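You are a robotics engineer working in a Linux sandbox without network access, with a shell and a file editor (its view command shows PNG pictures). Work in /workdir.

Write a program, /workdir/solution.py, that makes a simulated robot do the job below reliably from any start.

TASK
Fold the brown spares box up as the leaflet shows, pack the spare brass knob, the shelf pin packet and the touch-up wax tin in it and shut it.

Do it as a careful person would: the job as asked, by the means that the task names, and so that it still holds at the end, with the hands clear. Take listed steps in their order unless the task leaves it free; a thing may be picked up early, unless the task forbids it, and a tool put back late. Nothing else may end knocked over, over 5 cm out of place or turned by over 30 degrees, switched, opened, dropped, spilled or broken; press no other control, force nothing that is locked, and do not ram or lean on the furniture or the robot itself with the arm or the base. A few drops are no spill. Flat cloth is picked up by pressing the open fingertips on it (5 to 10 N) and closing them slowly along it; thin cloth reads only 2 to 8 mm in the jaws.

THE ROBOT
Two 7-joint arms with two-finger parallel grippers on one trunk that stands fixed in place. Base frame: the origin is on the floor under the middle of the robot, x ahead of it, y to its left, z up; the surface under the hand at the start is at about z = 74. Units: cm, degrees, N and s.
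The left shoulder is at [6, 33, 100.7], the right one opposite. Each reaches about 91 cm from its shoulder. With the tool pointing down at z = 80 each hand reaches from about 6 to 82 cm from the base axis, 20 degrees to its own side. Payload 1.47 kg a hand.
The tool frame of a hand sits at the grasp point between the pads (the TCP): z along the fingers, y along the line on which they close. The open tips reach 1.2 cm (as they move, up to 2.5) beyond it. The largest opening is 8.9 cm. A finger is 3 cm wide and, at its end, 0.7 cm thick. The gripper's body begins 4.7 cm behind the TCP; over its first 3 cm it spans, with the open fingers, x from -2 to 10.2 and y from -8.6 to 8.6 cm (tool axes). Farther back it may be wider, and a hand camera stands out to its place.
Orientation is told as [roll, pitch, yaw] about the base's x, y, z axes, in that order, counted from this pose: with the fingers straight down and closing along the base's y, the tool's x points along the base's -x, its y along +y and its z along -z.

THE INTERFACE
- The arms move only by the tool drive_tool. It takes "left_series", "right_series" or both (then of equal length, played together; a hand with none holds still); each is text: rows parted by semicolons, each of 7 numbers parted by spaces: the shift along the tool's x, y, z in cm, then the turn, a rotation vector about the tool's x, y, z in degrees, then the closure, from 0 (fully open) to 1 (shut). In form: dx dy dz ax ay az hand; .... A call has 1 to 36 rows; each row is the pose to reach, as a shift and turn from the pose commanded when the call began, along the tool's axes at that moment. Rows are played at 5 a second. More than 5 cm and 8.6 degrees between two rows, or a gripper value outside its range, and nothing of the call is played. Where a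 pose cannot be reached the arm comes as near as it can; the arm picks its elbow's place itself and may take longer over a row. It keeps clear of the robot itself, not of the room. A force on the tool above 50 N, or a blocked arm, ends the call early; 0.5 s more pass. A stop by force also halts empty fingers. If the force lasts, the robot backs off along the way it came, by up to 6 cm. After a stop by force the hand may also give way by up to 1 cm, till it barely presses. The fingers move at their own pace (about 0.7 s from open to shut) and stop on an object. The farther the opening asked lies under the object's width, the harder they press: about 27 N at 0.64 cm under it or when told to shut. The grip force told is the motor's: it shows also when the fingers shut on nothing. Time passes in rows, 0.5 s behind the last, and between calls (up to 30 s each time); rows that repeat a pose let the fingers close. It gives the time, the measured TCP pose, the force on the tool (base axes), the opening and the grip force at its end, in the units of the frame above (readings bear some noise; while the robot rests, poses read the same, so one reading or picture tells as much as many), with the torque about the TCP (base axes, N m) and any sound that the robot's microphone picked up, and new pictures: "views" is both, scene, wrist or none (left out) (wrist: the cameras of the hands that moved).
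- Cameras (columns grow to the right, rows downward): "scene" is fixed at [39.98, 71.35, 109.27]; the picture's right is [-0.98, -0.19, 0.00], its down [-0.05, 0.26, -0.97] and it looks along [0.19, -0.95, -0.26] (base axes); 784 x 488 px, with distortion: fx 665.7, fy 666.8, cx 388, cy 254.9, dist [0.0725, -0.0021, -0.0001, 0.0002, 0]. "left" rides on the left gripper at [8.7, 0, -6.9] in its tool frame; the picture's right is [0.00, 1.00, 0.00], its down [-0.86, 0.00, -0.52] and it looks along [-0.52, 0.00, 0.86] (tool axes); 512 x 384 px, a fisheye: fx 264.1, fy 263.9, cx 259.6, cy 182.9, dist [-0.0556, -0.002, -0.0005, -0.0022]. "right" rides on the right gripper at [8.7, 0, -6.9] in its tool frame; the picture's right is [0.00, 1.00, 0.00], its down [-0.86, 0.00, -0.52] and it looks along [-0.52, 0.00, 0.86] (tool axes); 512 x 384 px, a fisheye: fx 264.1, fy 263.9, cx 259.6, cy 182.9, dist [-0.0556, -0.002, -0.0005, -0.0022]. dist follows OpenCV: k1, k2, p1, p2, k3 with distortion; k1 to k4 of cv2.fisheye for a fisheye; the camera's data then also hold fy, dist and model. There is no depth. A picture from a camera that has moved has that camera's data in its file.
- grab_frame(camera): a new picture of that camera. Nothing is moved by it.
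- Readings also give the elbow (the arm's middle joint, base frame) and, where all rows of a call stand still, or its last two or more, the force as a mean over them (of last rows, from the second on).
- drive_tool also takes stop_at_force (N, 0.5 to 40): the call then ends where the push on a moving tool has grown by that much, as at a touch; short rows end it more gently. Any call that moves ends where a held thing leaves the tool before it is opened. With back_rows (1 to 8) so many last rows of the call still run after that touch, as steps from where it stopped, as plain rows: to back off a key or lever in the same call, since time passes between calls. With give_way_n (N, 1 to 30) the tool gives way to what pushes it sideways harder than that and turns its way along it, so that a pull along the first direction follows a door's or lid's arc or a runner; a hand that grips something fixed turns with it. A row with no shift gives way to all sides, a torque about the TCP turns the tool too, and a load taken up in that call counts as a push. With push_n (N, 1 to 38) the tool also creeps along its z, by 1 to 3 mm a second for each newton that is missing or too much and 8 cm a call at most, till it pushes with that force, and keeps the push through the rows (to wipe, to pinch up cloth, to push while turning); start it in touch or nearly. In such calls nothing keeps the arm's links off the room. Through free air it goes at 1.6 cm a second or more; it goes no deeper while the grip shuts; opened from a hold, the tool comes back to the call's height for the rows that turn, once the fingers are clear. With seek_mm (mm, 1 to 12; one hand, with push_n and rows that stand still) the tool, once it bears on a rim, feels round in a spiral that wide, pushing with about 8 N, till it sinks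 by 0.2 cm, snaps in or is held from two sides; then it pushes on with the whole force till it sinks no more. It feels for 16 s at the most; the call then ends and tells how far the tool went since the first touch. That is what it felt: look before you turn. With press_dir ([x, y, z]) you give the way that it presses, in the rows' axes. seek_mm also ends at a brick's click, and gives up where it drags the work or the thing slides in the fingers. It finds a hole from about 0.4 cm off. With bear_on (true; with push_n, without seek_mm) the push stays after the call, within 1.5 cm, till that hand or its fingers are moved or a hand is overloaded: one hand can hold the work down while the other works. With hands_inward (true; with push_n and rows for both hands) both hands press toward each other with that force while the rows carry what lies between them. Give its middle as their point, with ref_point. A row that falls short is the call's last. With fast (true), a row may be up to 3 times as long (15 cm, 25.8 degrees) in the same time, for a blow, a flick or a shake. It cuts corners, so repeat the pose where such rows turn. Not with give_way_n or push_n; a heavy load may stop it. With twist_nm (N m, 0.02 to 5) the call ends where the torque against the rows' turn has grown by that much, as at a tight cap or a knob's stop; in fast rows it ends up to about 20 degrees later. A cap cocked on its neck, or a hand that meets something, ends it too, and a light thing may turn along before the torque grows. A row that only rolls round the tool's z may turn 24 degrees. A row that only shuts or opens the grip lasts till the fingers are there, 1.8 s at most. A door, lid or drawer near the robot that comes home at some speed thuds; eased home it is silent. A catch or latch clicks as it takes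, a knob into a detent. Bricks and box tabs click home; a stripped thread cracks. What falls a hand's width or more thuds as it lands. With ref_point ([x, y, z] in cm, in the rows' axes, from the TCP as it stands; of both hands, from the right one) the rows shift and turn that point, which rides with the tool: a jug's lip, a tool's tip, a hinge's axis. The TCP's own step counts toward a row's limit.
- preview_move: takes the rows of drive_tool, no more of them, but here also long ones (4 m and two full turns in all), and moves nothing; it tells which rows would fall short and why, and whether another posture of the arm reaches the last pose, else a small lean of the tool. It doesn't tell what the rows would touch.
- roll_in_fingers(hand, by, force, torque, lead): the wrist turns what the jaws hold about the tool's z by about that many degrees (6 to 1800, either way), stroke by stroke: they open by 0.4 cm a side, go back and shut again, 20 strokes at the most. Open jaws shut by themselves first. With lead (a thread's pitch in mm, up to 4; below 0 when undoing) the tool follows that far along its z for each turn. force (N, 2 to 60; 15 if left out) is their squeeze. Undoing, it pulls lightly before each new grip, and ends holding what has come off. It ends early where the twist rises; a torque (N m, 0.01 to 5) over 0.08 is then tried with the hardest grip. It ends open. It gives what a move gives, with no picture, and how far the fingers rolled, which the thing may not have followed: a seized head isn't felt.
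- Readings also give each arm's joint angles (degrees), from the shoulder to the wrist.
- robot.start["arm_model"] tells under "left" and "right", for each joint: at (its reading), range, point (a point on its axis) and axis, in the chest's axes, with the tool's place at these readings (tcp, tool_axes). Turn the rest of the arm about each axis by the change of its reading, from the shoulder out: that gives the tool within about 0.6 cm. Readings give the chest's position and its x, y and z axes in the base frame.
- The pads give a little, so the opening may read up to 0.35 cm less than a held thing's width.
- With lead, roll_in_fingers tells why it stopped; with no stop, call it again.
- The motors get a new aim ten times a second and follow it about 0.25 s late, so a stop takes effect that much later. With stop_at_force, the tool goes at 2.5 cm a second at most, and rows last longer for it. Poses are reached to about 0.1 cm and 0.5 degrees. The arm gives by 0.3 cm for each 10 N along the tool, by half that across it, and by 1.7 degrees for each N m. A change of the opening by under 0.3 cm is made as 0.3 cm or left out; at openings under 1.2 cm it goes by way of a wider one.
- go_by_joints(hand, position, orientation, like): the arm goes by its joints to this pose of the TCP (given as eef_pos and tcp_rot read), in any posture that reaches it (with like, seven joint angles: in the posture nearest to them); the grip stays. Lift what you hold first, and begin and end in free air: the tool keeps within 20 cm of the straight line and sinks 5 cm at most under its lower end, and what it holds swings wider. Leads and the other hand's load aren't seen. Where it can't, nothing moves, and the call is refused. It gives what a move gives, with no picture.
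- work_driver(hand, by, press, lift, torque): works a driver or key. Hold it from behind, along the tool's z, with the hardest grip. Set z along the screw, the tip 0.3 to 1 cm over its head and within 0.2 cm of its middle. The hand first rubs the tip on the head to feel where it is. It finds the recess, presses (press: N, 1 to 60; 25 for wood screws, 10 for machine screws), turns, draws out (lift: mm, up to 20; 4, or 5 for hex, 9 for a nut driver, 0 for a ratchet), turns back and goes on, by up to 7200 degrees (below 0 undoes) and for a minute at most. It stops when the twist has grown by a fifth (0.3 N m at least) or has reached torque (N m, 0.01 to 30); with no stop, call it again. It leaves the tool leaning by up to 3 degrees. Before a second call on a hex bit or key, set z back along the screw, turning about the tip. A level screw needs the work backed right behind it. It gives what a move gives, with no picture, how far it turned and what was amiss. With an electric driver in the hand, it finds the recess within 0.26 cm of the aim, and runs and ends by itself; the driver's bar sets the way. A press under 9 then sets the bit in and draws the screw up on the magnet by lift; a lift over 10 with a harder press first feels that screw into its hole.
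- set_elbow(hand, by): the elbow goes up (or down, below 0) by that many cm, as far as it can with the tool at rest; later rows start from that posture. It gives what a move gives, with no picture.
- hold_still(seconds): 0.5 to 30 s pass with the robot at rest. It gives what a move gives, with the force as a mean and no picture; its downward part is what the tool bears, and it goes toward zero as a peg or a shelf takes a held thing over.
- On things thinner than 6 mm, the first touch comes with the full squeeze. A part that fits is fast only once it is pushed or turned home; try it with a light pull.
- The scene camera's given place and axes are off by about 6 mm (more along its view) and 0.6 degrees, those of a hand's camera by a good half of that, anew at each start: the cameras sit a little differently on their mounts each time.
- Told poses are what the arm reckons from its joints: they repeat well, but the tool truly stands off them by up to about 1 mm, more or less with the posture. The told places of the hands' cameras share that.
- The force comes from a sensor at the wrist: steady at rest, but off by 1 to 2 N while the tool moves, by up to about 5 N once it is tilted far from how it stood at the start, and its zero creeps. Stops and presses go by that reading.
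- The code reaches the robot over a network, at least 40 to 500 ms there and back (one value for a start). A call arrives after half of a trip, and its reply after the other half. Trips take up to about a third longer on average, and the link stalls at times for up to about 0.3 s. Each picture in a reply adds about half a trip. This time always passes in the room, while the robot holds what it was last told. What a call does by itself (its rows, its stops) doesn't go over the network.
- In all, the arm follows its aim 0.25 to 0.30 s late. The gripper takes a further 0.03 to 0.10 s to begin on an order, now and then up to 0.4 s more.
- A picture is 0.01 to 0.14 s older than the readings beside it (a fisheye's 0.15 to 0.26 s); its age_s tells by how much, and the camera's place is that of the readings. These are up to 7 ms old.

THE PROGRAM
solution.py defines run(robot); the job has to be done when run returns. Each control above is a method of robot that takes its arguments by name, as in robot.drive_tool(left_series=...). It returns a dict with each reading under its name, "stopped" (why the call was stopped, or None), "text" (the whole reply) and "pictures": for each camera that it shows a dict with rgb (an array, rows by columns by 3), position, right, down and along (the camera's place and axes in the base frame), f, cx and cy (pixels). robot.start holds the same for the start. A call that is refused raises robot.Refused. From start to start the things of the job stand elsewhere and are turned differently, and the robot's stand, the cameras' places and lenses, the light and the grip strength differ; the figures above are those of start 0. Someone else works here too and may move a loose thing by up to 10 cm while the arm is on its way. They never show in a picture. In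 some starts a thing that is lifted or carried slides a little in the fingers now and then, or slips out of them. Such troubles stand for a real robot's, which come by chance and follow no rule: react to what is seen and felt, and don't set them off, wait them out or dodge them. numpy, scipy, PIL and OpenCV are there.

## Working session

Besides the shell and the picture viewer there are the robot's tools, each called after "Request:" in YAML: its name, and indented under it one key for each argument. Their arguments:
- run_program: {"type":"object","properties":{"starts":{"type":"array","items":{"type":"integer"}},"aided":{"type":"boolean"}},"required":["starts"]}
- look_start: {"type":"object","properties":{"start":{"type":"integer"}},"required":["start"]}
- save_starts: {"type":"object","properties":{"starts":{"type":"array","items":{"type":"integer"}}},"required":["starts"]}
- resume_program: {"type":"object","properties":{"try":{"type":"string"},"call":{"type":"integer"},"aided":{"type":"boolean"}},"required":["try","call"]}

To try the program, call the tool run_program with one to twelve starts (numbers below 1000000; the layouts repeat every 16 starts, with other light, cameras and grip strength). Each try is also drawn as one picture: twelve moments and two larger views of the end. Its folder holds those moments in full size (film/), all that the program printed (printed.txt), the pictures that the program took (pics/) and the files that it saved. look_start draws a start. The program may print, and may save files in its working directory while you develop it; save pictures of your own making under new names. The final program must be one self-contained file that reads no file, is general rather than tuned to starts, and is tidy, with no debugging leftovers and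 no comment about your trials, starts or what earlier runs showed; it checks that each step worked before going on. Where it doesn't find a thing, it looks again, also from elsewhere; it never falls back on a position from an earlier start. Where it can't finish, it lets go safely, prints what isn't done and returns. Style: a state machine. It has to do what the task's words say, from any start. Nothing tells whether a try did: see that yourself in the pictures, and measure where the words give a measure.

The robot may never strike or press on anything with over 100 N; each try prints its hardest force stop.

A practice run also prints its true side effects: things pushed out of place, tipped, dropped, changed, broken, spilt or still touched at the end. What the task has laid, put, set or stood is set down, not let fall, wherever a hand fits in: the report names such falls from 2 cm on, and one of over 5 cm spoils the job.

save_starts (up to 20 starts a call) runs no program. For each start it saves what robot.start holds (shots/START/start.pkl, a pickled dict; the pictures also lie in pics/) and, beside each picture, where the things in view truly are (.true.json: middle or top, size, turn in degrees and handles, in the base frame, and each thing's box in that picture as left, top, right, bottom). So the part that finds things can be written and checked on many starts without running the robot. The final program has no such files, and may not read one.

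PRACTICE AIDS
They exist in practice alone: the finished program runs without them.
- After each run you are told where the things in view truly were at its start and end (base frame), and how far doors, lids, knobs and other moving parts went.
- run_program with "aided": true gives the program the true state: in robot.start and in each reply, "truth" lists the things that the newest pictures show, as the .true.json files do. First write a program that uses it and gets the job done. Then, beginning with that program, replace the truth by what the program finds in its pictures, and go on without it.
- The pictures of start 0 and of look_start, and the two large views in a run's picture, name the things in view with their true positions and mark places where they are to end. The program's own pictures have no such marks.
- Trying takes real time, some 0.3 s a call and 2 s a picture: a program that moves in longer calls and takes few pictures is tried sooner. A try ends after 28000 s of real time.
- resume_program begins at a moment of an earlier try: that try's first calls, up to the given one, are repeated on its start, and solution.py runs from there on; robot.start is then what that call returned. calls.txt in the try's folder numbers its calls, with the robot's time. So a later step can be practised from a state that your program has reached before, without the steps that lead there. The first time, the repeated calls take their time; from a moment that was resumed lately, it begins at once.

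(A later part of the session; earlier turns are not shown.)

View /workdir/v/a.png

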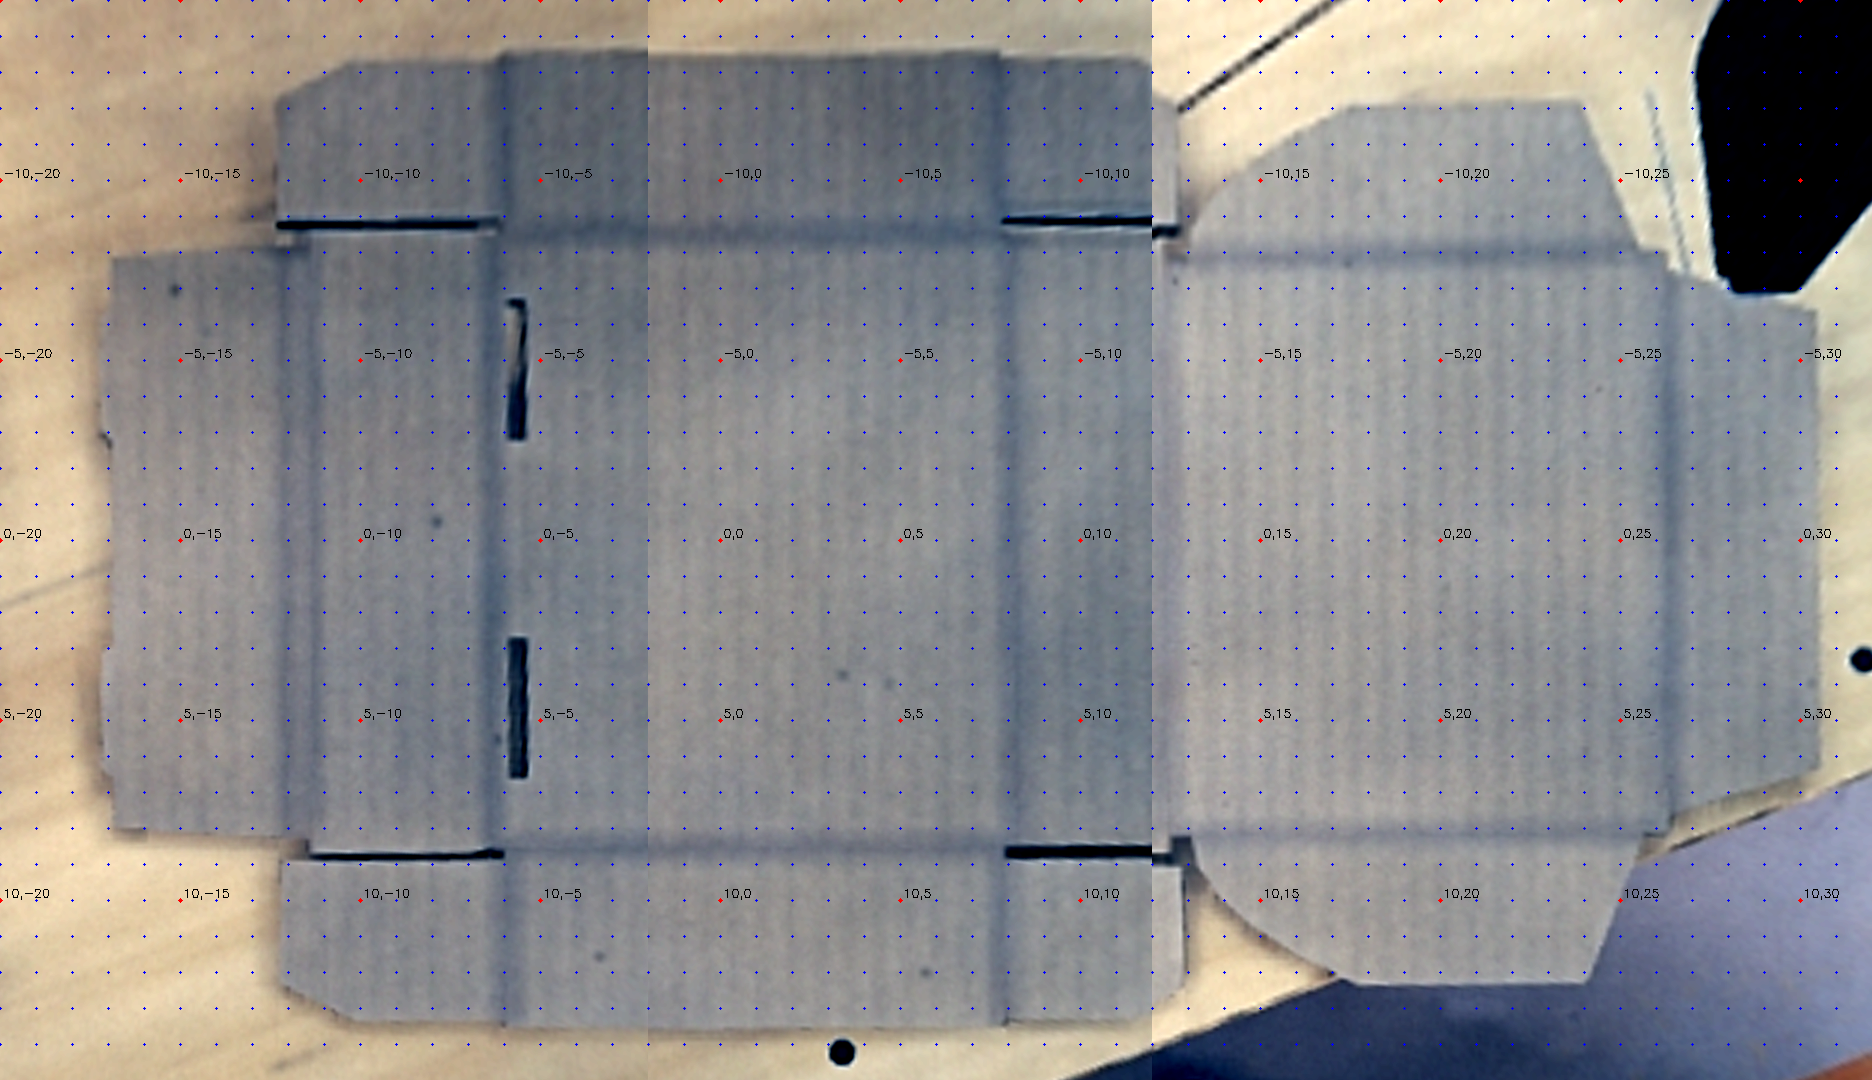

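View /workdir/v/b.png

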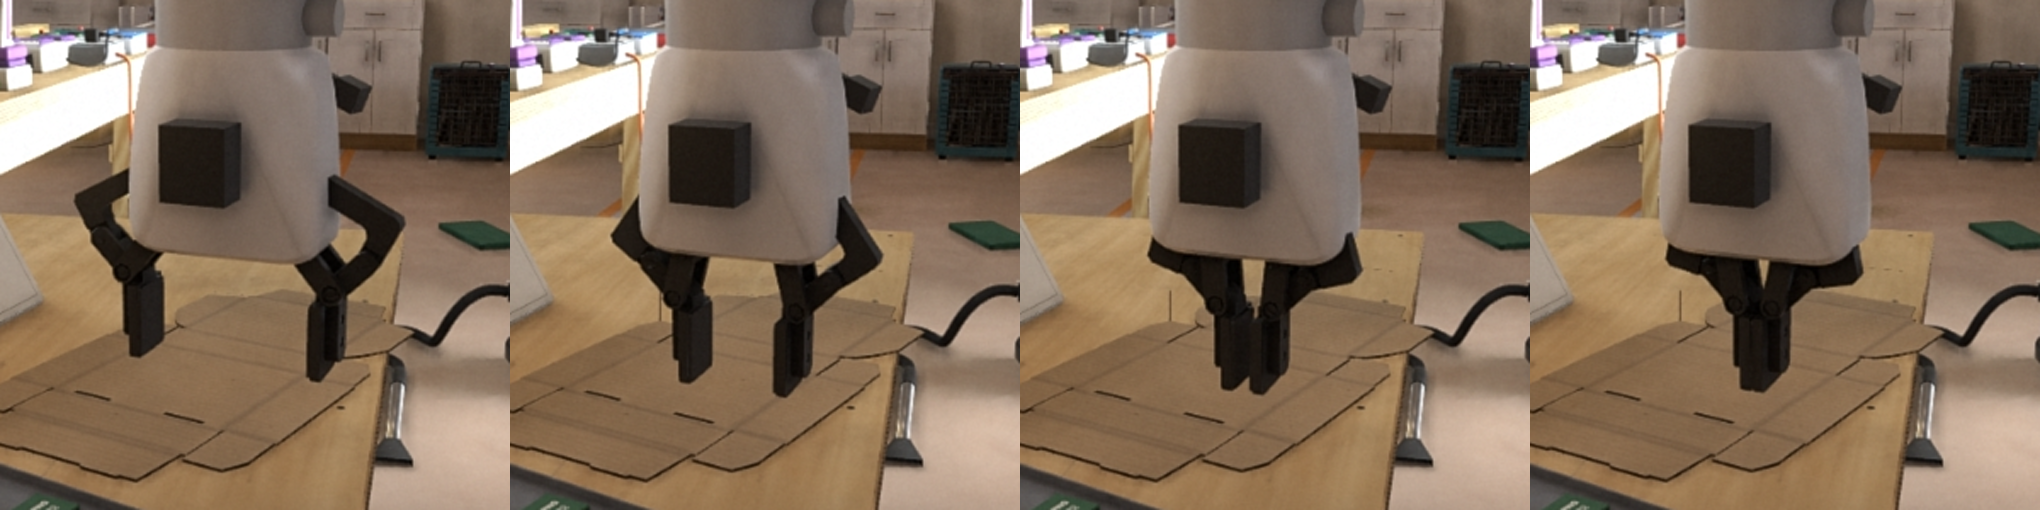

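```bash
cd /workdir; cat > dev/base1.py <<'E'
import numpy as np, cv2, pickle
from scipy.spatial.transform import Rotation as Rot, Slerp
np.set_printoptions(precision=2, suppress=True)
R0 = np.diag([-1., 1., -1.])
HANDS = ('left', 'right')
def rpy2R(a): return Rot.from_euler('xyz', a, degrees=True).as_matrix() @ R0
def R2rpy(R): return Rot.from_matrix(R @ R0).as_euler('xyz', degrees=True)
def rot(ax, deg): 
    ax = np.array({'x': [1,0,0], 'y': [0,1,0], 'z': [0,0,1]}[ax] if isinstance(ax, str) else ax, float)
    return Rot.from_rotvec(ax / np.linalg.norm(ax) * np.radians(deg)).as_matrix()
def tipz(gap): return 1.2 + np.sqrt(5.5**2 - (3.5465 - (8.88 - gap) / 2)**2) - 4.2039
def clos(gap): return float(np.clip(np.interp(gap, [0, 0.8, 2.21, 4.4, 6.69, 8.88], [1, .9, .75, .5, .25, 0]), 0, 1))
def cosd(a): return np.cos(np.radians(a))
def sind(a): return np.sin(np.radians(a))
class Bot:
    def __init__(s, robot):
        s.r = robot; s.last = robot.start; s.cmd = {}; s.gap = {}; s.n = 0
        for h in HANDS:
            s.cmd[h] = s.meas(h); s.gap[h] = s.last[h + '_finger_gap']
        s.o = np.zeros(3); s.B = np.eye(3)
    def frame(s, c, yaw): s.o = np.array([c[0], c[1], 74.]); s.B = rot('z', yaw); s.yaw = yaw
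    def meas(s, h): return np.array(s.last[h + '_eef_pos']), rpy2R(s.last[h + '_tcp_rot'])
    def F(s, h): return s.B.T @ np.array(s.last[h + '_ft_force'])
    def pose(s, tip, Rb, gap, side=0, xo=0):
        """tip in box frame; side=+-1: inner edge of the finger at +-y"""
        R = s.B @ Rb
        return (s.o + s.B @ np.array(tip, float) - R @ np.array([xo, side * gap / 2, tipz(gap)]), R, gap)
    def tip(s, h, side=0):
        p, R = s.meas(h); g = s.last[h + '_finger_gap']
        return s.B.T @ (p + R @ np.array([0, side * g / 2, tipz(g)]) - s.o)
    def dense(s, h, way, step, astep):
        p0, Ra = s.cmd[h]; g0 = s.gap[h]; out = []
        for p, R, g in way:
            rv = Rot.from_matrix(Ra.T @ R).as_rotvec(degrees=True)
            n = int(max(1, np.ceil(np.linalg.norm(p - p0) / step), np.ceil(np.linalg.norm(rv) / astep)))
            for k in range(1, n + 1):
                out.append((p0 + (p - p0) * k / n, Ra @ Rot.from_rotvec(rv * k / n, degrees=True).as_matrix(), g0 + (g - g0) * k / n))
            p0, Ra, g0 = p, R, g
        return out
    def go(s, left=None, right=None, step=3., astep=8., views='none', **kw):
        ways = {h: s.dense(h, w if isinstance(w, list) else [w], step, astep) for h, w in (('left', left), ('right', right)) if w is not None}
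        n = max(len(w) for w in ways.values())
        for w in ways.values(): w += [w[-1]] * (n - len(w))
        i = 0
        while i < n:
            j = min(n, i + 20); args = {}
            for h, w in ways.items():
                p0, Ra = s.cmd[h]
                args[h + '_series'] = ';'.join(' '.join('%.4f' % v for v in [*(Ra.T @ (p - p0)), *Rot.from_matrix(Ra.T @ R).as_rotvec(degrees=True), clos(g)]) for p, R, g in w[i:j])
            s.last = s.r.drive_tool(**args, views=views if j == n else 'none', **kw); s.n += 1
            for h, w in ways.items():
                s.cmd[h] = w[j - 1][:2]; s.gap[h] = w[j - 1][2]
                if s.last['stopped']: s.cmd[h] = s.meas(h)
                elif np.linalg.norm(s.meas(h)[0] - s.cmd[h][0]) > 1.0: print('SHORT', h, s.meas(h)[0], s.cmd[h][0], [l for l in s.last['text'].split('\n') if not l.startswith(('left_', 'right_', 'chest', 'clock'))])
            if s.last['stopped']:
                if 'stop_at_force' not in kw: print('STOPPED', s.last['stopped'])
                break
            i = j
        return s.last
    def angles(s, r=None):
        r = r or s.last
        ab = lambda n: ''.join(w[0] for w in n.replace('brown spares box ', '').split()).upper()
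        out = {ab(t['name']): round(t['now']) for t in r.get('truth', []) if 'now' in t}
        out = dict(sorted(out.items()))
        for t in r.get('truth', []):
            if t['name'] == 'brown spares box': out['box'] = (t['centre'], t['yaw'], t['tilt'])
        return ' '.join(f'{k}={v}' for k, v in out.items())
    def extra(s): return [l for l in s.last['text'].split('\n') if not l.startswith(('left_', 'right_', 'chest', 'clock', 'left joints', 'right joints'))]
def ori(yaw=0, rx=0, ry=0):
    """box-frame orientation; yaw 0: camera toward +X (the robot). then tilt about box X, Y"""
    return rot('y', ry) @ rot('x', rx) @ rot('z', yaw + 180) @ R0
E
cat dev/base1.py > solution.py; cat >> solution.py <<'E'
def run(robot):
    b = Bot(robot); b.frame([57.3,-7.0], 182)
    L = ori(0, rx=30)   # body leans to -Y
    Rr = ori(-90)
    b.go(left=b.pose([-2,-3,12], L, 0), right=b.pose([15,3,12], Rr, 0))
    b.go(right=b.pose([15,3,1.5], Rr, 0))
    print('table', b.tip('right'), b.F('right'))
    b.go(right=b.pose([15,3,-1], Rr, 0), step=0.2, stop_at_force=3)
    print('table', b.tip('right'), b.F('right'), b.last['stopped'], b.extra())
    b.last = robot.hold_still(seconds=1); print('table', b.tip('right'), b.F('right'))
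    p,R = b.cmd['right']
    for dz in (-0.1,-0.2,-0.3,-0.4,-0.2,0,0.1,0.2,0.5):
        b.go(right=[(p+[0,0,dz],R,0)]*3); print(dz, b.tip('right'), b.F('right'))
    b.go(left=b.pose([-2,-3,2], L, 0))
    b.go(left=b.pose([-2,-3,-1], L, 0), step=0.2, stop_at_force=3)
    print('hold', b.tip('left'), b.F('left'), b.last['stopped'], b.extra())
    p,R = b.cmd['left']
    for dz in (-0.1,-0.2,-0.3,-0.4):
        b.go(left=[(p+[0,0,dz],R,0)]*3); print(dz, b.tip('left'), b.F('left'))
    b.go(left=[(p+[0,0,dz],R,0)], views='both'); print(b.angles())
E
```

```text
(no output)
```

Request:
run_program:
  starts: [3]
  aided: true

```text
start 3: the program ran to its end; ended at 34 s after 20 calls; force stops 0; side effects: spares box is still touched; picture: runs/003_start3/film.png
truly, at the start (base frame, cm): brown spares box middle [57.3, -7.0, 74.1], turned -178.0 degrees; spare brass knob middle [56.7, 33.4, 75.8], turned -147.0 degrees; brown spares box inside top [57.3, -7.2, 74.3], turned -178.0 degrees; shelf pin packet middle [61.0, 26.9, 75.3], turned -141.0 degrees; touch-up wax tin middle [65.2, 20.3, 75.3], turned -147.0 degrees; brown spares box right side middle [46.7, -7.4, 74.1], turned to -0.0 degrees (shut 90.0, open 0.0); brown spares box right back ear middle [47.1, -16.9, 74.1], turned to 0.0 degrees (shut 90.0, open 0.0); brown spares box right front ear middle [46.4, 2.3, 74.1], turned to -0.0 degrees (shut 90.0, open 0.0); brown spares box back wall middle [57.7, -16.6, 74.1], turned to -0.0 degrees (shut 90.0, open 0.0); brown spares box front wall middle [56.9, 2.6, 74.1], turned to -0.0 degrees (shut 90.0, open 0.0); brown spares box right lid wing middle [48.5, -26.3, 74.1], turned to 0.0 degrees (shut 90.0, open 0.0); brown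 spares box wall top middle [56.8, 5.3, 74.1], turned to -0.0 degrees (shut 90.0, open 0.0); brown spares box lid middle [58.0, -25.6, 74.1], turned to 0.0 degrees (shut 90.0, open 0.0); brown spares box inner wall middle [56.7, 8.0, 74.1], turned to 0.0 degrees (shut 90.0, open 0.0); brown spares box left side middle [67.9, -6.6, 74.1], turned to -0.0 degrees (shut 90.0, open 0.0); spares dish middle [61.0, 26.9, 74.7], turned -147.0 degrees
truly, at the end (base frame, cm): brown spares box middle [57.3, -7.1, 74.1], turned -178.0 degrees; spare brass knob middle [56.7, 33.4, 75.8], turned -147.0 degrees; brown spares box inside top [57.3, -7.2, 74.3], turned -178.0 degrees; shelf pin packet middle [61.0, 26.9, 75.3], turned -141.0 degrees; brown spares box right side middle [46.7, -7.4, 74.2], turned to 0.0 degrees (shut 90.0, open 0.0); brown spares box front wall middle [57.0, 2.5, 74.2], turned to 0.0 degrees (shut 90.0, open 0.0); brown spares box right back ear middle [47.1, -17.0, 74.2], turned to 0.0 degrees (shut 90.0, open 0.0); brown spares box wall top middle [56.8, 5.3, 74.2], turned to -0.0 degrees (shut 90.0, open 0.0); brown spares box left side middle [67.9, -6.7, 74.1], turned to 0.0 degrees (shut 90.0, open 0.0); brown spares box left front ear middle [67.5, 3.1, 74.2], turned to 0.0 degrees (shut 90.0, open 0.0); brown spares box inner wall middle [56.7, 8.0, 74.2], turned to -0.0 degrees (shut 90.0, open 0.0); brown spares box right front ear middle [46.4, 2.3, 74.2], turned to 0.0 degrees (shut 90.0, open 0.0); brown spares box back wall middle [57.7, -16.6, 74.1], turned to 0.0 degrees (shut 90.0, open 0.0); brown spares box left back ear middle [68.2, -16.2, 74.2], turned to 0.0 degrees (shut 90.0, open 0.0); brown spares box right lid wing middle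 [48.5, -26.3, 74.2], turned to 0.0 degrees (shut 90.0, open 0.0); brown spares box lid middle [58.0, -25.7, 74.1], turned to -0.0 degrees (shut 90.0, open 0.0)
truly, parts that move: brown spares box right side turns from 90 (shut) to 0 (open) degrees: -0 at the start, -0 to -0 on the way, 0 at the end; brown spares box right back ear turns from 90 (shut) to 0 (open) degrees: 0 at the start, 0 to 0 on the way, 0 at the end; brown spares box right front ear turns from 90 (shut) to 0 (open) degrees: -0 at the start, -0 to -0 on the way, 0 at the end; brown spares box back wall turns from 90 (shut) to 0 (open) degrees: -0 at the start, -0 to -0 on the way, 0 at the end; brown spares box front wall turns from 90 (shut) to 0 (open) degrees: -0 at the start, -0 to -0 on the way, 0 at the end; brown spares box right lid wing turns from 90 (shut) to 0 (open) degrees: 0 at the start, 0 to 0 on the way, 0 at the end; brown spares box wall top turns from 90 (shut) to 0 (open) degrees: -0 at the start, -0 to -0 on the way, -0 at the end; brown spares box lid turns from 90 (shut) to 0 (open) degrees: 0 at the start, 0 to 0 on the way, -0 at the end
table [15.02  2.98  1.5 ] [0.31 0.19 0.  ]
table [15.04  2.99 -0.75] [ 0.2   0.09 -0.2 ] stopped in row 13 (right hand): the force on the tool changed by as much as was asked; the commanded pose now lies on the row's line, as far along as the tool got ["stopped in row 13 (right hand): the force on the tool changed by as much as was asked; the commanded pose now lies on the row's line, as far along as the tool got"]
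table [15.04  2.97 -0.75] [0.3  0.09 0.  ]
-0.1 [15.03  2.97 -0.76] [0.92 0.47 2.5 ]
-0.2 [15.02  2.98 -0.76] [1.94 1.23 5.  ]
-0.3 [15.02  2.98 -0.76] [2.86 1.8  7.3 ]
-0.4 [15.03  2.98 -0.76] [3.88 2.27 9.6 ]
-0.2 [15.02  2.98 -0.76] [2.04 1.13 4.9 ]
0 [15.04  2.98 -0.75] [0.21 0.19 0.2 ]
0.1 [15.03  2.97 -0.65] [ 0.2  -0.01 -0.1 ]
0.2 [15.02  2.99 -0.52] [ 0.1 -0.1 -0.1]
0.5 [15.07  2.99 -0.25] [0.  0.1 0.2]
hold [-2.05 -3.01  0.53] [-0.51 -0.28  0.2 ] stopped in row 10 (left hand): the force on the tool changed by as much as was asked; the commanded pose now lies on the row's line, as far along as the tool got ["stopped in row 10 (left hand): the force on the tool changed by as much as was asked; the commanded pose now lies on the row's line, as far along as the tool got"]
-0.1 [-2.01 -2.97  0.51] [-1.13 -0.76  1.6 ]
-0.2 [-2.01 -2.96  0.5 ] [-0.03 -0.9   3.5 ]
-0.3 [-2.02 -2.97  0.47] [ 0.85 -1.33  5.1 ]
-0.4 [-2.02 -2.97  0.45] [ 1.84 -1.87  6.9 ]
BW=0 FW=0 IW=0 LBE=0 LFE=0 LS=0 RBE=0 RFE=0 RLW=0 RS=0 WT=0 box=([57.3, -7.1, 74.1], -178.0, 0)
```

```bash
cd /workdir; ls runs/003_start3/pics; python3 -c "
import cv2; print(cv2.imread('runs/003_start3/film.png').shape, cv2.imread('runs/003_start3/film/00_0s.png').shape)"
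```

```text
000_left.json
000_left.png
000_right.json
000_right.png
000_scene.json
000_scene.png
026_left.json
026_left.png
026_scene.json
026_scene.png
(1000, 1280, 3) (400, 640, 3)
```

View /workdir/runs/003_start3/film.png

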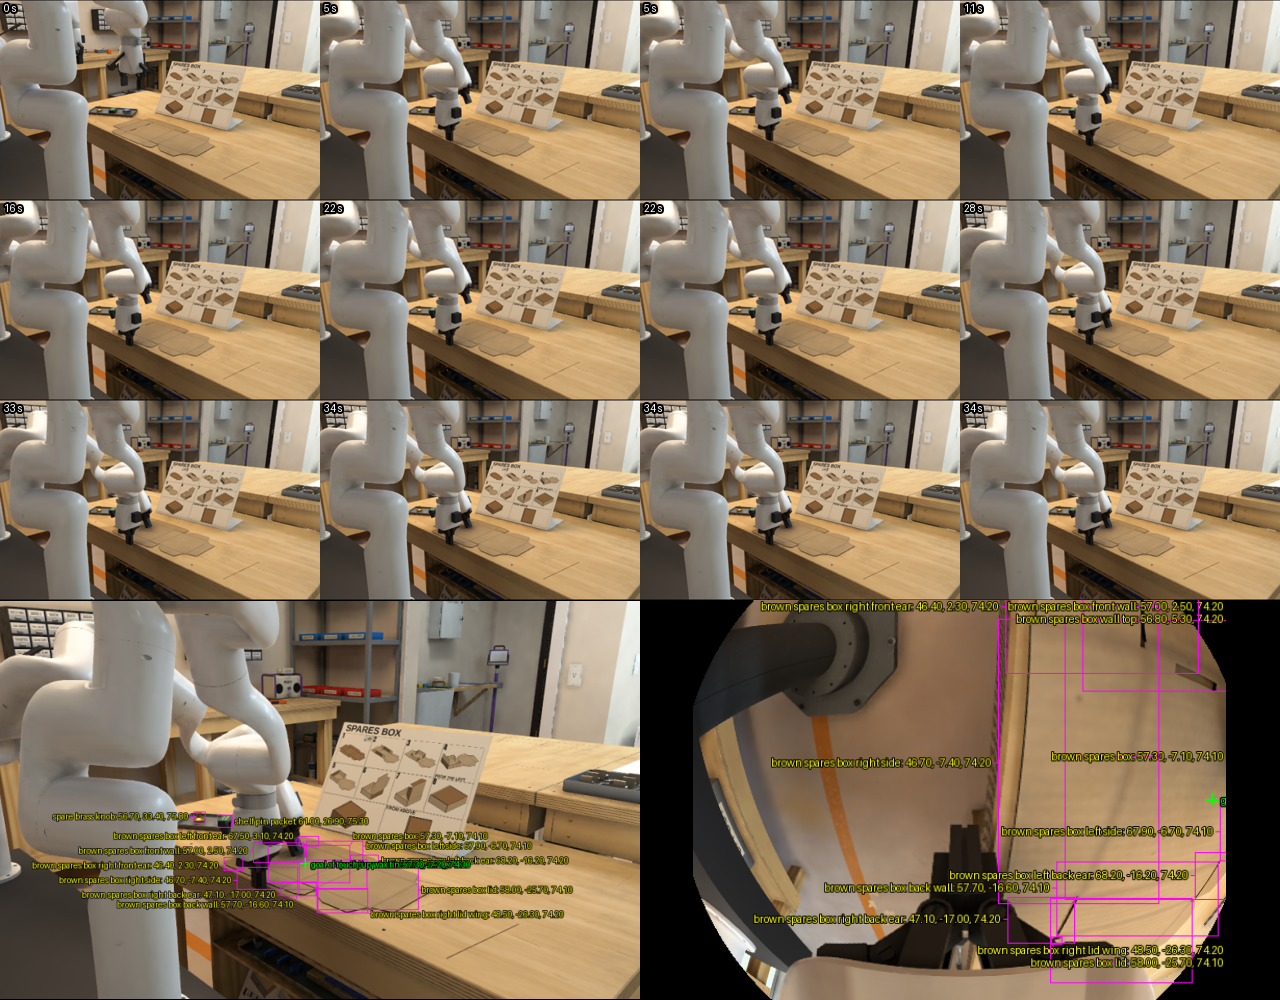

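```bash
cd /workdir; cat >> dev/base1.py <<'E'
def touch(b, h, tip, R, gap=0, side=0, d=(0,0,-1), dist=2., force=3):
    b.go(**{h: b.pose(np.array(tip)+np.array(d)*dist, R, gap, side)}, step=0.2, stop_at_force=force)
    return b.tip(h, side)
def press(b, h, by):
    p, R = b.cmd[h]; b.go(**{h: [(p - [0,0,by], R, b.gap[h])]*2})
E
cat dev/base1.py > solution.py; cat >> solution.py <<'E'
def run(robot):
    b = Bot(robot); b.frame([48.3,-14.8], 169)
    L = ori(0, rx=30)   # body leans to -Y
    Rr = ori(-90, rx=-10)
    Rr = ori(-90)
    b.go(left=b.pose([-2,-4,12], L, 0), right=b.pose([15,4,12], Rr, 0))
    b.go(right=b.pose([15,4,1], Rr, 0), left=b.pose([-2,-4,1.5], L, 0))
    t = touch(b,'right',[15,4,1],Rr); print('table', t); z0=t[2]
    print('hold', touch(b,'left',[-2,-4,1.5],L)); press(b,'left',0.9); print(b.F('left'))
    b.go(right=b.pose([15,4,z0+0.05], Rr, 0))
    t = touch(b,'right',[15,4,z0+0.05],Rr,d=(-1,0,0)); print('edge', t, b.F('right'))
    x0=t[0]; Lw=4.82
    pre=0.1
    for th in (0,3,6,10,15,20,30,40,50,60,70,80,90):
        tip=[x0-pre-Lw*(1-cosd(th))+0.15*sind(th), 4, z0+0.05+Lw*sind(th)*(1 if th<40 else 0.85)]
        b.go(right=b.pose(tip, Rr, 0), step=0.3, views='scene' if th in (10,30,60,90) else 'none')
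        print(th, np.array(tip), b.tip('right'), b.F('right'), b.F('left'), b.angles())
    b.go(right=b.pose([15,4,4], Rr, 0), step=0.5, views='both'); print(b.angles())
    robot.hold_still(seconds=10); print(b.angles(robot.grab_frame(camera='scene')))
E
```

```text
(no output)
```

Request:
run_program:
  starts: [8]
  aided: true

```text
start 8: the program ran to its end; ended at 42 s after 23 calls; force stops 0; side effects: spares box is still touched; picture: runs/004_start8/film.png
truly, at the start (base frame, cm): brown spares box middle [48.3, -14.8, 74.1], turned 169.0 degrees; spare brass knob middle [55.2, 18.6, 75.8], turned 115.0 degrees; brown spares box inside top [48.2, -14.9, 74.3], turned 169.0 degrees; shelf pin packet middle [48.1, 15.3, 75.3], turned 121.0 degrees; touch-up wax tin middle [41.1, 12.0, 75.3], turned 115.0 degrees; brown spares box right side middle [37.9, -12.7, 74.1], turned to -0.0 degrees (shut 90.0, open 0.0); brown spares box front wall middle [50.2, -5.4, 74.1], turned to -0.0 degrees (shut 90.0, open 0.0); spares dish middle [48.1, 15.3, 74.7], turned 115.0 degrees; brown spares box back wall middle [46.4, -24.1, 74.1], turned to -0.0 degrees (shut 90.0, open 0.0); brown spares box right front ear middle [39.9, -3.1, 74.1], turned to -0.0 degrees (shut 90.0, open 0.0); brown spares box right back ear middle [36.0, -22.0, 74.1], turned to 0.0 degrees (shut 90.0, open 0.0); brown spares box wall top middle [50.7, -2.7, 74.1], turned to -0.0 degrees (shut 90.0, open 0.0); brown spares box left side middle [58.6, -16.8, 74.1], turned to -0.0 degrees (shut 90.0, open 0.0); brown spares box inner wall middle [51.2, 0.0, 74.1], turned to 0.0 degrees (shut 90.0, open 0.0); brown spares box left front ear middle [60.5, -7.3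, 74.1], turned to -0.0 degrees (shut 90.0, open 0.0); brown spares box left back ear middle [56.7, -26.2, 74.1], turned to 0.0 degrees (shut 90.0, open 0.0)
truly, at the end (base frame, cm): brown spares box middle [48.4, -14.9, 74.1], turned 169.0 degrees; spare brass knob middle [55.2, 18.6, 75.8], turned 115.0 degrees; brown spares box inside top [48.4, -15.0, 74.3], turned 169.0 degrees; shelf pin packet middle [48.1, 15.3, 75.3], turned 121.0 degrees; touch-up wax tin middle [41.1, 12.0, 75.3], turned 115.0 degrees; brown spares box front wall middle [50.3, -5.5, 74.2], turned to 0.0 degrees (shut 90.0, open 0.0); brown spares box wall top middle [50.8, -2.8, 74.2], turned to -0.0 degrees (shut 90.0, open 0.0); brown spares box right side middle [38.1, -12.8, 74.2], turned to 0.0 degrees (shut 90.0, open 0.0); brown spares box right back ear middle [36.2, -22.1, 74.2], turned to 0.0 degrees (shut 90.0, open 0.0); brown spares box left front ear middle [60.7, -7.4, 74.2], turned to 0.0 degrees (shut 90.0, open 0.0); brown spares box inner wall middle [51.4, -0.2, 74.2], turned to -0.0 degrees (shut 90.0, open 0.0); brown spares box left side middle [58.8, -17.0, 74.2], turned to 0.0 degrees (shut 90.0, open 0.0); brown spares box right front ear middle [40.0, -3.2, 74.2], turned to 0.0 degrees (shut 90.0, open 0.0); brown spares box back wall middle [46.5, -24.3, 74.1], turned to -0.0 degrees (shut 90.0, open 0.0); brown spares box right lid wing middle [35.4, -31.6, 74.2], turned to 0.0 degrees (shut 90.0, open 0.0); brown spares box left back ear middle [56.9, -26.3, 74.2], turned to 0.0 degrees (shut 90.0, open 0.0)
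truly, parts that move: brown spares box right side turns from 90 (shut) to 0 (open) degrees: -0 at the start, -0 to -0 on the way, 0 at the end; brown spares box front wall turns from 90 (shut) to 0 (open) degrees: -0 at the start, -0 to -0 on the way, 0 at the end; brown spares box back wall turns from 90 (shut) to 0 (open) degrees: -0 at the start, -0 to -0 on the way, -0 at the end; brown spares box right front ear turns from 90 (shut) to 0 (open) degrees: -0 at the start, -0 to -0 on the way, 0 at the end; brown spares box right back ear turns from 90 (shut) to 0 (open) degrees: 0 at the start, 0 to 0 on the way, 0 at the end; brown spares box wall top turns from 90 (shut) to 0 (open) degrees: -0 at the start, -0 to -0 on the way, -0 at the end; brown spares box left side turns from 90 (shut) to 0 (open) degrees: -0 at the start, -0 to -0 on the way, 0 at the end; brown spares box inner wall turns from 90 (shut) to 0 (open) degrees: 0 at the start, 0 to 0 on the way, -0 at the end
3.4   4.    0.03] [13.52  4.    0.01] [ 0.22 -0.06  2.  ] [ 0.62 -0.59  2.6 ] BW=0 FW=0 IW=0 LBE=0 LFE=0 LS=0 RBE=0 RFE=0 RLW=0 RS=0 WT=0 box=([48.3, -14.9, 74.1], 168.0, 0)
3 [13.4   4.    0.28] [13.57  4.03  0.06] [-0.12  0.08 -0.2 ] [-0.37 -0.17  2.6 ] BW=0 FW=0 IW=0 LBE=0 LFE=0 LS=0 RBE=0 RFE=0 RLW=0 RS=0 WT=0 box=([48.4, -14.9, 74.1], 169.0, 0)
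6 [13.38  4.    0.53] [13.41  4.03  0.43] [ 0.02 -0.1  -0.2 ] [-0.57 -0.21  2.6 ] BW=0 FW=0 IW=0 LBE=0 LFE=0 LS=0 RBE=0 RFE=0 RLW=0 RS=0 WT=0 box=([48.4, -14.9, 74.1], 169.0, 0)
10 [13.35  4.    0.86] [13.42  4.03  0.72] [ 0.14 -0.18 -0.2 ] [-0.57 -0.21  2.7 ] BW=0 FW=0 IW=0 LBE=0 LFE=0 LS=0 RBE=0 RFE=0 RLW=0 RS=0 WT=0 box=([48.4, -14.9, 74.1], 169.0, 0)
15 [13.27  4.    1.27] [13.35  4.06  1.17] [ 0.06 -0.29 -0.4 ] [-0.37 -0.17  2.9 ] BW=0 FW=0 IW=0 LBE=0 LFE=0 LS=0 RBE=0 RFE=0 RLW=0 RS=0 WT=0 box=([48.4, -14.9, 74.1], 169.0, 0)
20 [13.16  4.    1.68] [13.26  4.01  1.54] [ 0.19 -0.47 -0.7 ] [-0.61 -0.02  2.9 ] BW=0 FW=0 IW=0 LBE=0 LFE=0 LS=0 RBE=0 RFE=0 RLW=0 RS=0 WT=0 box=([48.4, -14.9, 74.1], 169.0, 0)
30 [12.82  4.    2.44] [12.92  3.95  2.22] [ 0.11 -0.59 -0.4 ] [-0.79 -0.15  2.7 ] BW=0 FW=0 IW=0 LBE=0 LFE=0 LS=0 RBE=0 RFE=0 RLW=0 RS=0 WT=0 box=([48.4, -14.9, 74.1], 169.0, 0)
40 [12.36  4.    2.66] [12.48  4.05  2.44] [ 0.08 -0.39  0.1 ] [-0.77 -0.25  2.6 ] BW=0 FW=0 IW=0 LBE=0 LFE=0 LS=0 RBE=0 RFE=0 RLW=0 RS=0 WT=0 box=([48.4, -14.9, 74.1], 169.0, 0)
50 [11.79  4.    3.17] [11.88  4.02  3.  ] [ 0.21 -0.57 -0.4 ] [-0.67 -0.23  2.8 ] BW=0 FW=0 IW=0 LBE=0 LFE=0 LS=0 RBE=0 RFE=0 RLW=0 RS=0 WT=0 box=([48.4, -14.9, 74.1], 169.0, 0)
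60 [11.11  4.    3.58] [11.2   3.96  3.45] [ 0.11 -0.59  0.1 ] [-0.71 -0.04  2.7 ] BW=0 FW=0 IW=0 LBE=0 LFE=0 LS=0 RBE=0 RFE=0 RLW=0 RS=0 WT=0 box=([48.4, -14.9, 74.1], 169.0, 0)
70 [10.36  4.    3.88] [10.45  4.06  3.67] [ 0.08 -0.39 -0.3 ] [-0.59 -0.11  2.7 ] BW=0 FW=0 IW=0 LBE=0 LFE=0 LS=0 RBE=0 RFE=0 RLW=0 RS=0 WT=0 box=([48.4, -14.9, 74.1], 169.0, 0)
80 [9.56 4.   4.06] [9.64 4.   3.84] [-0.14 -0.33 -0.4 ] [-0.69 -0.13  2.9 ] BW=0 FW=0 IW=0 LBE=0 LFE=0 LS=0 RBE=0 RFE=0 RLW=0 RS=0 WT=0 box=([48.4, -14.9, 74.1], 169.0, 0)
90 [8.73 4.   4.12] [8.77 4.05 3.96] [ 0.16 -0.28 -0.4 ] [-0.71 -0.04  2.8 ] BW=0 FW=0 IW=0 LBE=0 LFE=0 LS=0 RBE=0 RFE=0 RLW=0 RS=0 WT=0 box=([48.4, -14.9, 74.1], 169.0, 0)
BW=0 FW=0 IW=0 LBE=0 LFE=0 LS=0 RBE=0 RFE=0 RLW=0 RS=0 WT=0 box=([48.4, -14.9, 74.1], 169.0, 0)
BW=0 FW=0 IW=0 LBE=0 LFE=0 LS=0 RBE=0 RFE=0 RLW=0 RS=0 WT=0 box=([48.4, -14.9, 74.1], 169.0, 0)
```

```bash
cd /workdir; head -8 runs/004_start8/printed.txt | cut -c1-200; cat runs/004_start8/calls.txt | head
```

```text
table [15.02  4.01 -0.02]
hold [-2.03 -4.05  0.52]
[ 3.01 -2.37 11.9 ]
edge [13.5  4.   0.2] [-0.88  0.85  2.5 ]
0 [13.4   4.    0.03] [13.52  4.    0.01] [ 0.22 -0.06  2.  ] [ 0.62 -0.59  2.6 ] BW=0 FW=0 IW=0 LBE=0 LFE=0 LS=0 RBE=0 RFE=0 RLW=0 RS=0 WT=0 box=([48.3, -14.9, 74.1], 168.0, 0)
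3 [13.4   4.    0.28] [13.57  4.03  0.06] [-0.12  0.08 -0.2 ] [-0.37 -0.17  2.6 ] BW=0 FW=0 IW=0 LBE=0 LFE=0 LS=0 RBE=0 RFE=0 RLW=0 RS=0 WT=0 box=([48.4, -14.9, 74.1], 169.0, 0)
6 [13.38  4.    0.53] [13.41  4.03  0.43] [ 0.02 -0.1  -0.2 ] [-0.57 -0.21  2.6 ] BW=0 FW=0 IW=0 LBE=0 LFE=0 LS=0 RBE=0 RFE=0 RLW=0 RS=0 WT=0 box=([48.4, -14.9, 74.1], 169.0, 0)
10 [13.35  4.    0.86] [13.42  4.03  0.72] [ 0.14 -0.18 -0.2 ] [-0.57 -0.21  2.7 ] BW=0 FW=0 IW=0 LBE=0 LFE=0 LS=0 RBE=0 RFE=0 RLW=0 RS=0 WT=0 box=([48.4, -14.9, 74.1], 169.0, 0)
1 4.2 s drive_tool
2 5.6 s drive_tool
3 7.6 s drive_tool
4 9.7 s drive_tool
5 10.8 s drive_tool
6 11.6 s drive_tool
7 13.9 s drive_tool
8 14.7 s drive_tool
9 15.6 s drive_tool
10 16.4 s drive_tool
```

```bash
cd /workdir; cat >> dev/base1.py <<'E'
def sync(b, h):
    p, R = b.meas(h); f = R.T @ np.array(b.last[h + '_ft_force'])
    b.cmd[h] = (p - R @ (f * [0.018, 0.018, 0.035]), b.cmd[h][1])
def hold(b, h, force=15):
    p, R = b.cmd[h]
    b.go(**{h: [(p, R, b.gap[h])]*3}, push_n=force, press_dir=list(R.T @ [0,0,-1.]), bear_on=True); sync(b, h)
E
cat dev/base1.py > solution.py; cat >> solution.py <<'E'
def run(robot):
    b = Bot(robot); b.frame([48.3,-14.8], 169)
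    L = ori(0, rx=30)   # body leans to -Y
    Rr = ori(-90, ry=4)
    G=8.88
    sd = int(np.sign(Rr[0,1])); print(Rr, sd)
    b.go(left=b.pose([0,-5.5,12], L, 0), right=b.pose([14,5,12], Rr, G, sd))
    b.go(right=b.pose([14,5,1], Rr, G, sd), left=b.pose([0,-5.5,1.5], L, 0))
    t = touch(b,'right',[14,5,1],Rr,G,sd); print('table', t); z0=t[2]
    print('hold', touch(b,'left',[0,-5.5,1.5],L)); hold(b,'left'); print(b.F('left'), b.extra())
    b.go(right=b.pose([13.2,5,z0+0.04], Rr, G, sd))
    pd = list(Rr.T @ [-1.,0,0])
    p,R = b.cmd['right']
    b.go(right=[(p,R,G)]*2, push_n=6, press_dir=pd); sync(b,'right')
    print('edge', b.tip('right',sd), b.F('right'), b.F('left'), b.extra())
    for dz in (0.2,0.2,0.3,0.3,0.5,0.5):
        p,R = b.cmd['right']
        b.go(right=[(p+[0,0,dz],R,G)], push_n=5, press_dir=pd, views='scene'); sync(b,'right')
        print(dz, b.tip('right',sd), b.F('right'), b.F('left'), b.angles(), b.extra())
        if b.tip('right',sd)[0]<11: break
    b.go(right=b.pose([15,5,4], Rr, G, sd), step=0.5, views='both'); print(b.angles())
    robot.hold_still(seconds=10); print(b.angles(robot.grab_frame(camera='scene')))
E
```

```text
(no output)
```

Request:
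run_program:
  starts: [8]
  aided: true

```text
start 8: the program ran to its end; ended at 30 s after 16 calls; force stops 0; side effects: spares box is still touched; picture: runs/005_start8/film.png
truly, at the start (base frame, cm): brown spares box middle [48.3, -14.8, 74.1], turned 169.0 degrees; spare brass knob middle [55.2, 18.6, 75.8], turned 115.0 degrees; brown spares box inside top [48.2, -14.9, 74.3], turned 169.0 degrees; shelf pin packet middle [48.1, 15.3, 75.3], turned 121.0 degrees; touch-up wax tin middle [41.1, 12.0, 75.3], turned 115.0 degrees; brown spares box right side middle [37.9, -12.7, 74.1], turned to -0.0 degrees (shut 90.0, open 0.0); brown spares box front wall middle [50.2, -5.4, 74.1], turned to -0.0 degrees (shut 90.0, open 0.0); spares dish middle [48.1, 15.3, 74.7], turned 115.0 degrees; brown spares box back wall middle [46.4, -24.1, 74.1], turned to -0.0 degrees (shut 90.0, open 0.0); brown spares box right front ear middle [39.9, -3.1, 74.1], turned to -0.0 degrees (shut 90.0, open 0.0); brown spares box right back ear middle [36.0, -22.0, 74.1], turned to 0.0 degrees (shut 90.0, open 0.0); brown spares box wall top middle [50.7, -2.7, 74.1], turned to -0.0 degrees (shut 90.0, open 0.0); brown spares box left side middle [58.6, -16.8, 74.1], turned to -0.0 degrees (shut 90.0, open 0.0); brown spares box inner wall middle [51.2, 0.0, 74.1], turned to 0.0 degrees (shut 90.0, open 0.0); brown spares box left front ear middle [60.5, -7.3, 74.1], turned to -0.0 degrees (shut 90.0, open 0.0); brown spares box left back ear middle [56.7, -26.2, 74.1], turned to 0.0 degrees (shut 90.0, open 0.0)
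truly, at the end (base frame, cm): brown spares box middle [48.5, -14.9, 74.1], turned 169.0 degrees; spare brass knob middle [55.2, 18.6, 75.8], turned 115.0 degrees; brown spares box inside top [48.5, -15.1, 74.3], turned 169.0 degrees; shelf pin packet middle [48.1, 15.3, 75.3], turned 121.0 degrees; touch-up wax tin middle [41.1, 12.0, 75.3], turned 115.0 degrees; brown spares box front wall middle [50.3, -5.5, 74.2], turned to 0.0 degrees (shut 90.0, open 0.0); brown spares box wall top middle [50.9, -2.8, 74.2], turned to -0.0 degrees (shut 90.0, open 0.0); brown spares box right back ear middle [36.3, -22.2, 74.2], turned to 0.0 degrees (shut 90.0, open 0.0); brown spares box right side middle [38.1, -12.9, 74.2], turned to 0.9 degrees (shut 90.0, open 0.0); brown spares box inner wall middle [51.4, -0.2, 74.2], turned to -0.0 degrees (shut 90.0, open 0.0); brown spares box right front ear middle [40.0, -3.3, 74.2], turned to 0.0 degrees (shut 90.0, open 0.0); brown spares box left front ear middle [60.7, -7.4, 74.2], turned to 0.0 degrees (shut 90.0, open 0.0); brown spares box left side middle [58.9, -17.0, 74.2], turned to 0.0 degrees (shut 90.0, open 0.0); brown spares box back wall middle [46.6, -24.3, 74.1], turned to -0.0 degrees (shut 90.0, open 0.0); brown spares box right lid wing middle [35.5, -31.7, 74.2], turned to 0.0 degrees (shut 90.0, open 0.0); brown spares box lid middle [44.9, -33.2, 74.2], turned to 0.0 degrees (shut 90.0, open 0.0)
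truly, parts that move: brown spares box right side turns from 90 (shut) to 0 (open) degrees: -0 at the start, -0 to 3.6 on the way, 0.9 at the end; brown spares box front wall turns from 90 (shut) to 0 (open) degrees: -0 at the start, -0 to -0 on the way, 0 at the end; brown spares box back wall turns from 90 (shut) to 0 (open) degrees: -0 at the start, -0 to -0 on the way, -0 at the end; brown spares box right front ear turns from 90 (shut) to 0 (open) degrees: -0 at the start, -0 to -0 on the way, 0 at the end; brown spares box right back ear turns from 90 (shut) to 0 (open) degrees: 0 at the start, 0 to 0 on the way, 0 at the end; brown spares box wall top turns from 90 (shut) to 0 (open) degrees: -0 at the start, -0 to -0 on the way, -0 at the end; brown spares box left side turns from 90 (shut) to 0 (open) degrees: -0 at the start, -0 to -0 on the way, 0 at the end; brown spares box inner wall turns from 90 (shut) to 0 (open) degrees: 0 at the start, 0 to 0 on the way, -0 at the end
[[-0.   -1.   -0.07]
 [-1.    0.    0.  ]
 [ 0.    0.07 -1.  ]] -1
table [14.07  5.05  0.04]
hold [ 0.02 -5.51  0.52]
[ 4.2  -3.26 14.8 ] []
edge [12.84  5.11  0.05] [3.08 0.4  0.3 ] [ 3.01 -2.37 14.1 ] []
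0.2 [12.8   5.1   0.18] [ 3.51  0.79 -0.8 ] [ 2.32 -1.99 13.9 ] BW=0 FW=0 IW=0 L=0 LFE=0 LS=0 RBE=0 RFE=0 RLW=0 RS=1 WT=0 box=([48.4, -14.9, 74.2], 169.0, 0) []
0.2 [12.73  5.15  0.37] [ 3.42  0.77 -1.3 ] [ 2.24 -2.11 13.9 ] BW=0 FW=0 IW=0 L=0 LFE=0 LS=0 RBE=0 RFE=0 RLW=0 RS=4 WT=0 box=([48.5, -14.9, 74.2], 169.0, 0) []
0.3 [12.53  4.94  0.78] [-0.12 -0.43 -0.6 ] [ 2.36 -2.19 14.1 ] BW=0 FW=0 IW=0 L=0 LFE=0 LS=0 RBE=0 RFE=0 RLW=0 RS=1 WT=0 box=([48.5, -14.9, 74.1], 169.0, 0) []
0.3 [12.36  4.93  1.11] [ 0.1   0.02 -0.5 ] [ 2.38 -2.29 14.2 ] BW=0 FW=0 IW=0 L=0 LFE=0 LS=0 RBE=0 RFE=0 RLW=0 RS=1 WT=0 box=([48.5, -14.9, 74.1], 169.0, 0) []
0.5 [12.14  5.    1.6 ] [-0.16 -0.74 -0.6 ] [ 2.5  -2.37 14.2 ] BW=0 FW=0 IW=0 L=0 LFE=0 LS=0 RBE=0 RFE=0 RLW=0 RS=1 WT=0 box=([48.5, -14.9, 74.1], 169.0, 0) []
0.5 [11.9   5.01  2.12] [ 0.49 -0.41 -0.7 ] [ 2.38 -2.29 14.1 ] BW=0 FW=0 IW=0 L=0 LFE=0 LS=0 RBE=0 RFE=0 RLW=0 RS=1 WT=0 box=([48.5, -14.9, 74.1], 169.0, 0) []
BW=0 FW=0 IW=0 L=0 LFE=0 LS=0 RBE=0 RFE=0 RLW=0 RS=1 WT=0 box=([48.5, -14.9, 74.1], 169.0, 0)
BW=0 FW=0 IW=0 L=0 LFE=0 LS=0 RBE=0 RFE=0 RLW=0 RS=1 WT=0 box=([48.5, -14.9, 74.1], 169.0, 0)
```

```bash
cd /workdir; cat dev/base1.py > solution.py; cat >> solution.py <<'E'
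def run(robot):
    b = Bot(robot); b.frame([48.3,-14.8], 169)
    L = ori(0, rx=30)   # body leans to -Y
    Rr = ori(-90, ry=4)
    G=8.88
    sd = int(np.sign(Rr[0,1]))
    b.go(left=b.pose([0,-5.5,12], L, 0), right=b.pose([14,3,12], Rr, G, sd))
    b.go(right=b.pose([14,3,1], Rr, G, sd), left=b.pose([0,-5.5,1.5], L, 0))
    t = touch(b,'right',[14,3,1],Rr,G,sd); print('table', t); z0=t[2]
    print('hold', touch(b,'left',[0,-5.5,1.5],L)); hold(b,'left',30); print(b.F('left'), b.extra())
    b.go(right=b.pose([13.2,3,z0+0.0], Rr, G, sd))
    pd = list(Rr.T @ [-1.,0,0])
    p,R = b.cmd['right']
    b.go(right=[(p,R,G)]*5, push_n=12, press_dir=pd); sync(b,'right')
    print('edge', b.tip('right',sd), b.F('right'), b.F('left'), b.extra())
    for dz in (0.2,0.2,0.2,0.2,0.3,0.3,0.4,0.4):
        p,R = b.cmd['right']
        b.go(right=[(p+[0,0,dz],R,G)], push_n=12 if dz<0.3 else 8, press_dir=pd, views='scene'); sync(b,'right')
        print(dz, b.tip('right',sd), b.F('right'), b.F('left'), [a for a in b.angles().split() if a[:2]=='RS'], b.angles()[-40:], b.extra())
        if b.tip('right',sd)[0]<11: break
    b.go(right=b.pose([15,3,4], Rr, G, sd), step=0.5, views='both'); print(b.angles())
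E
```

```text
(no output)
```

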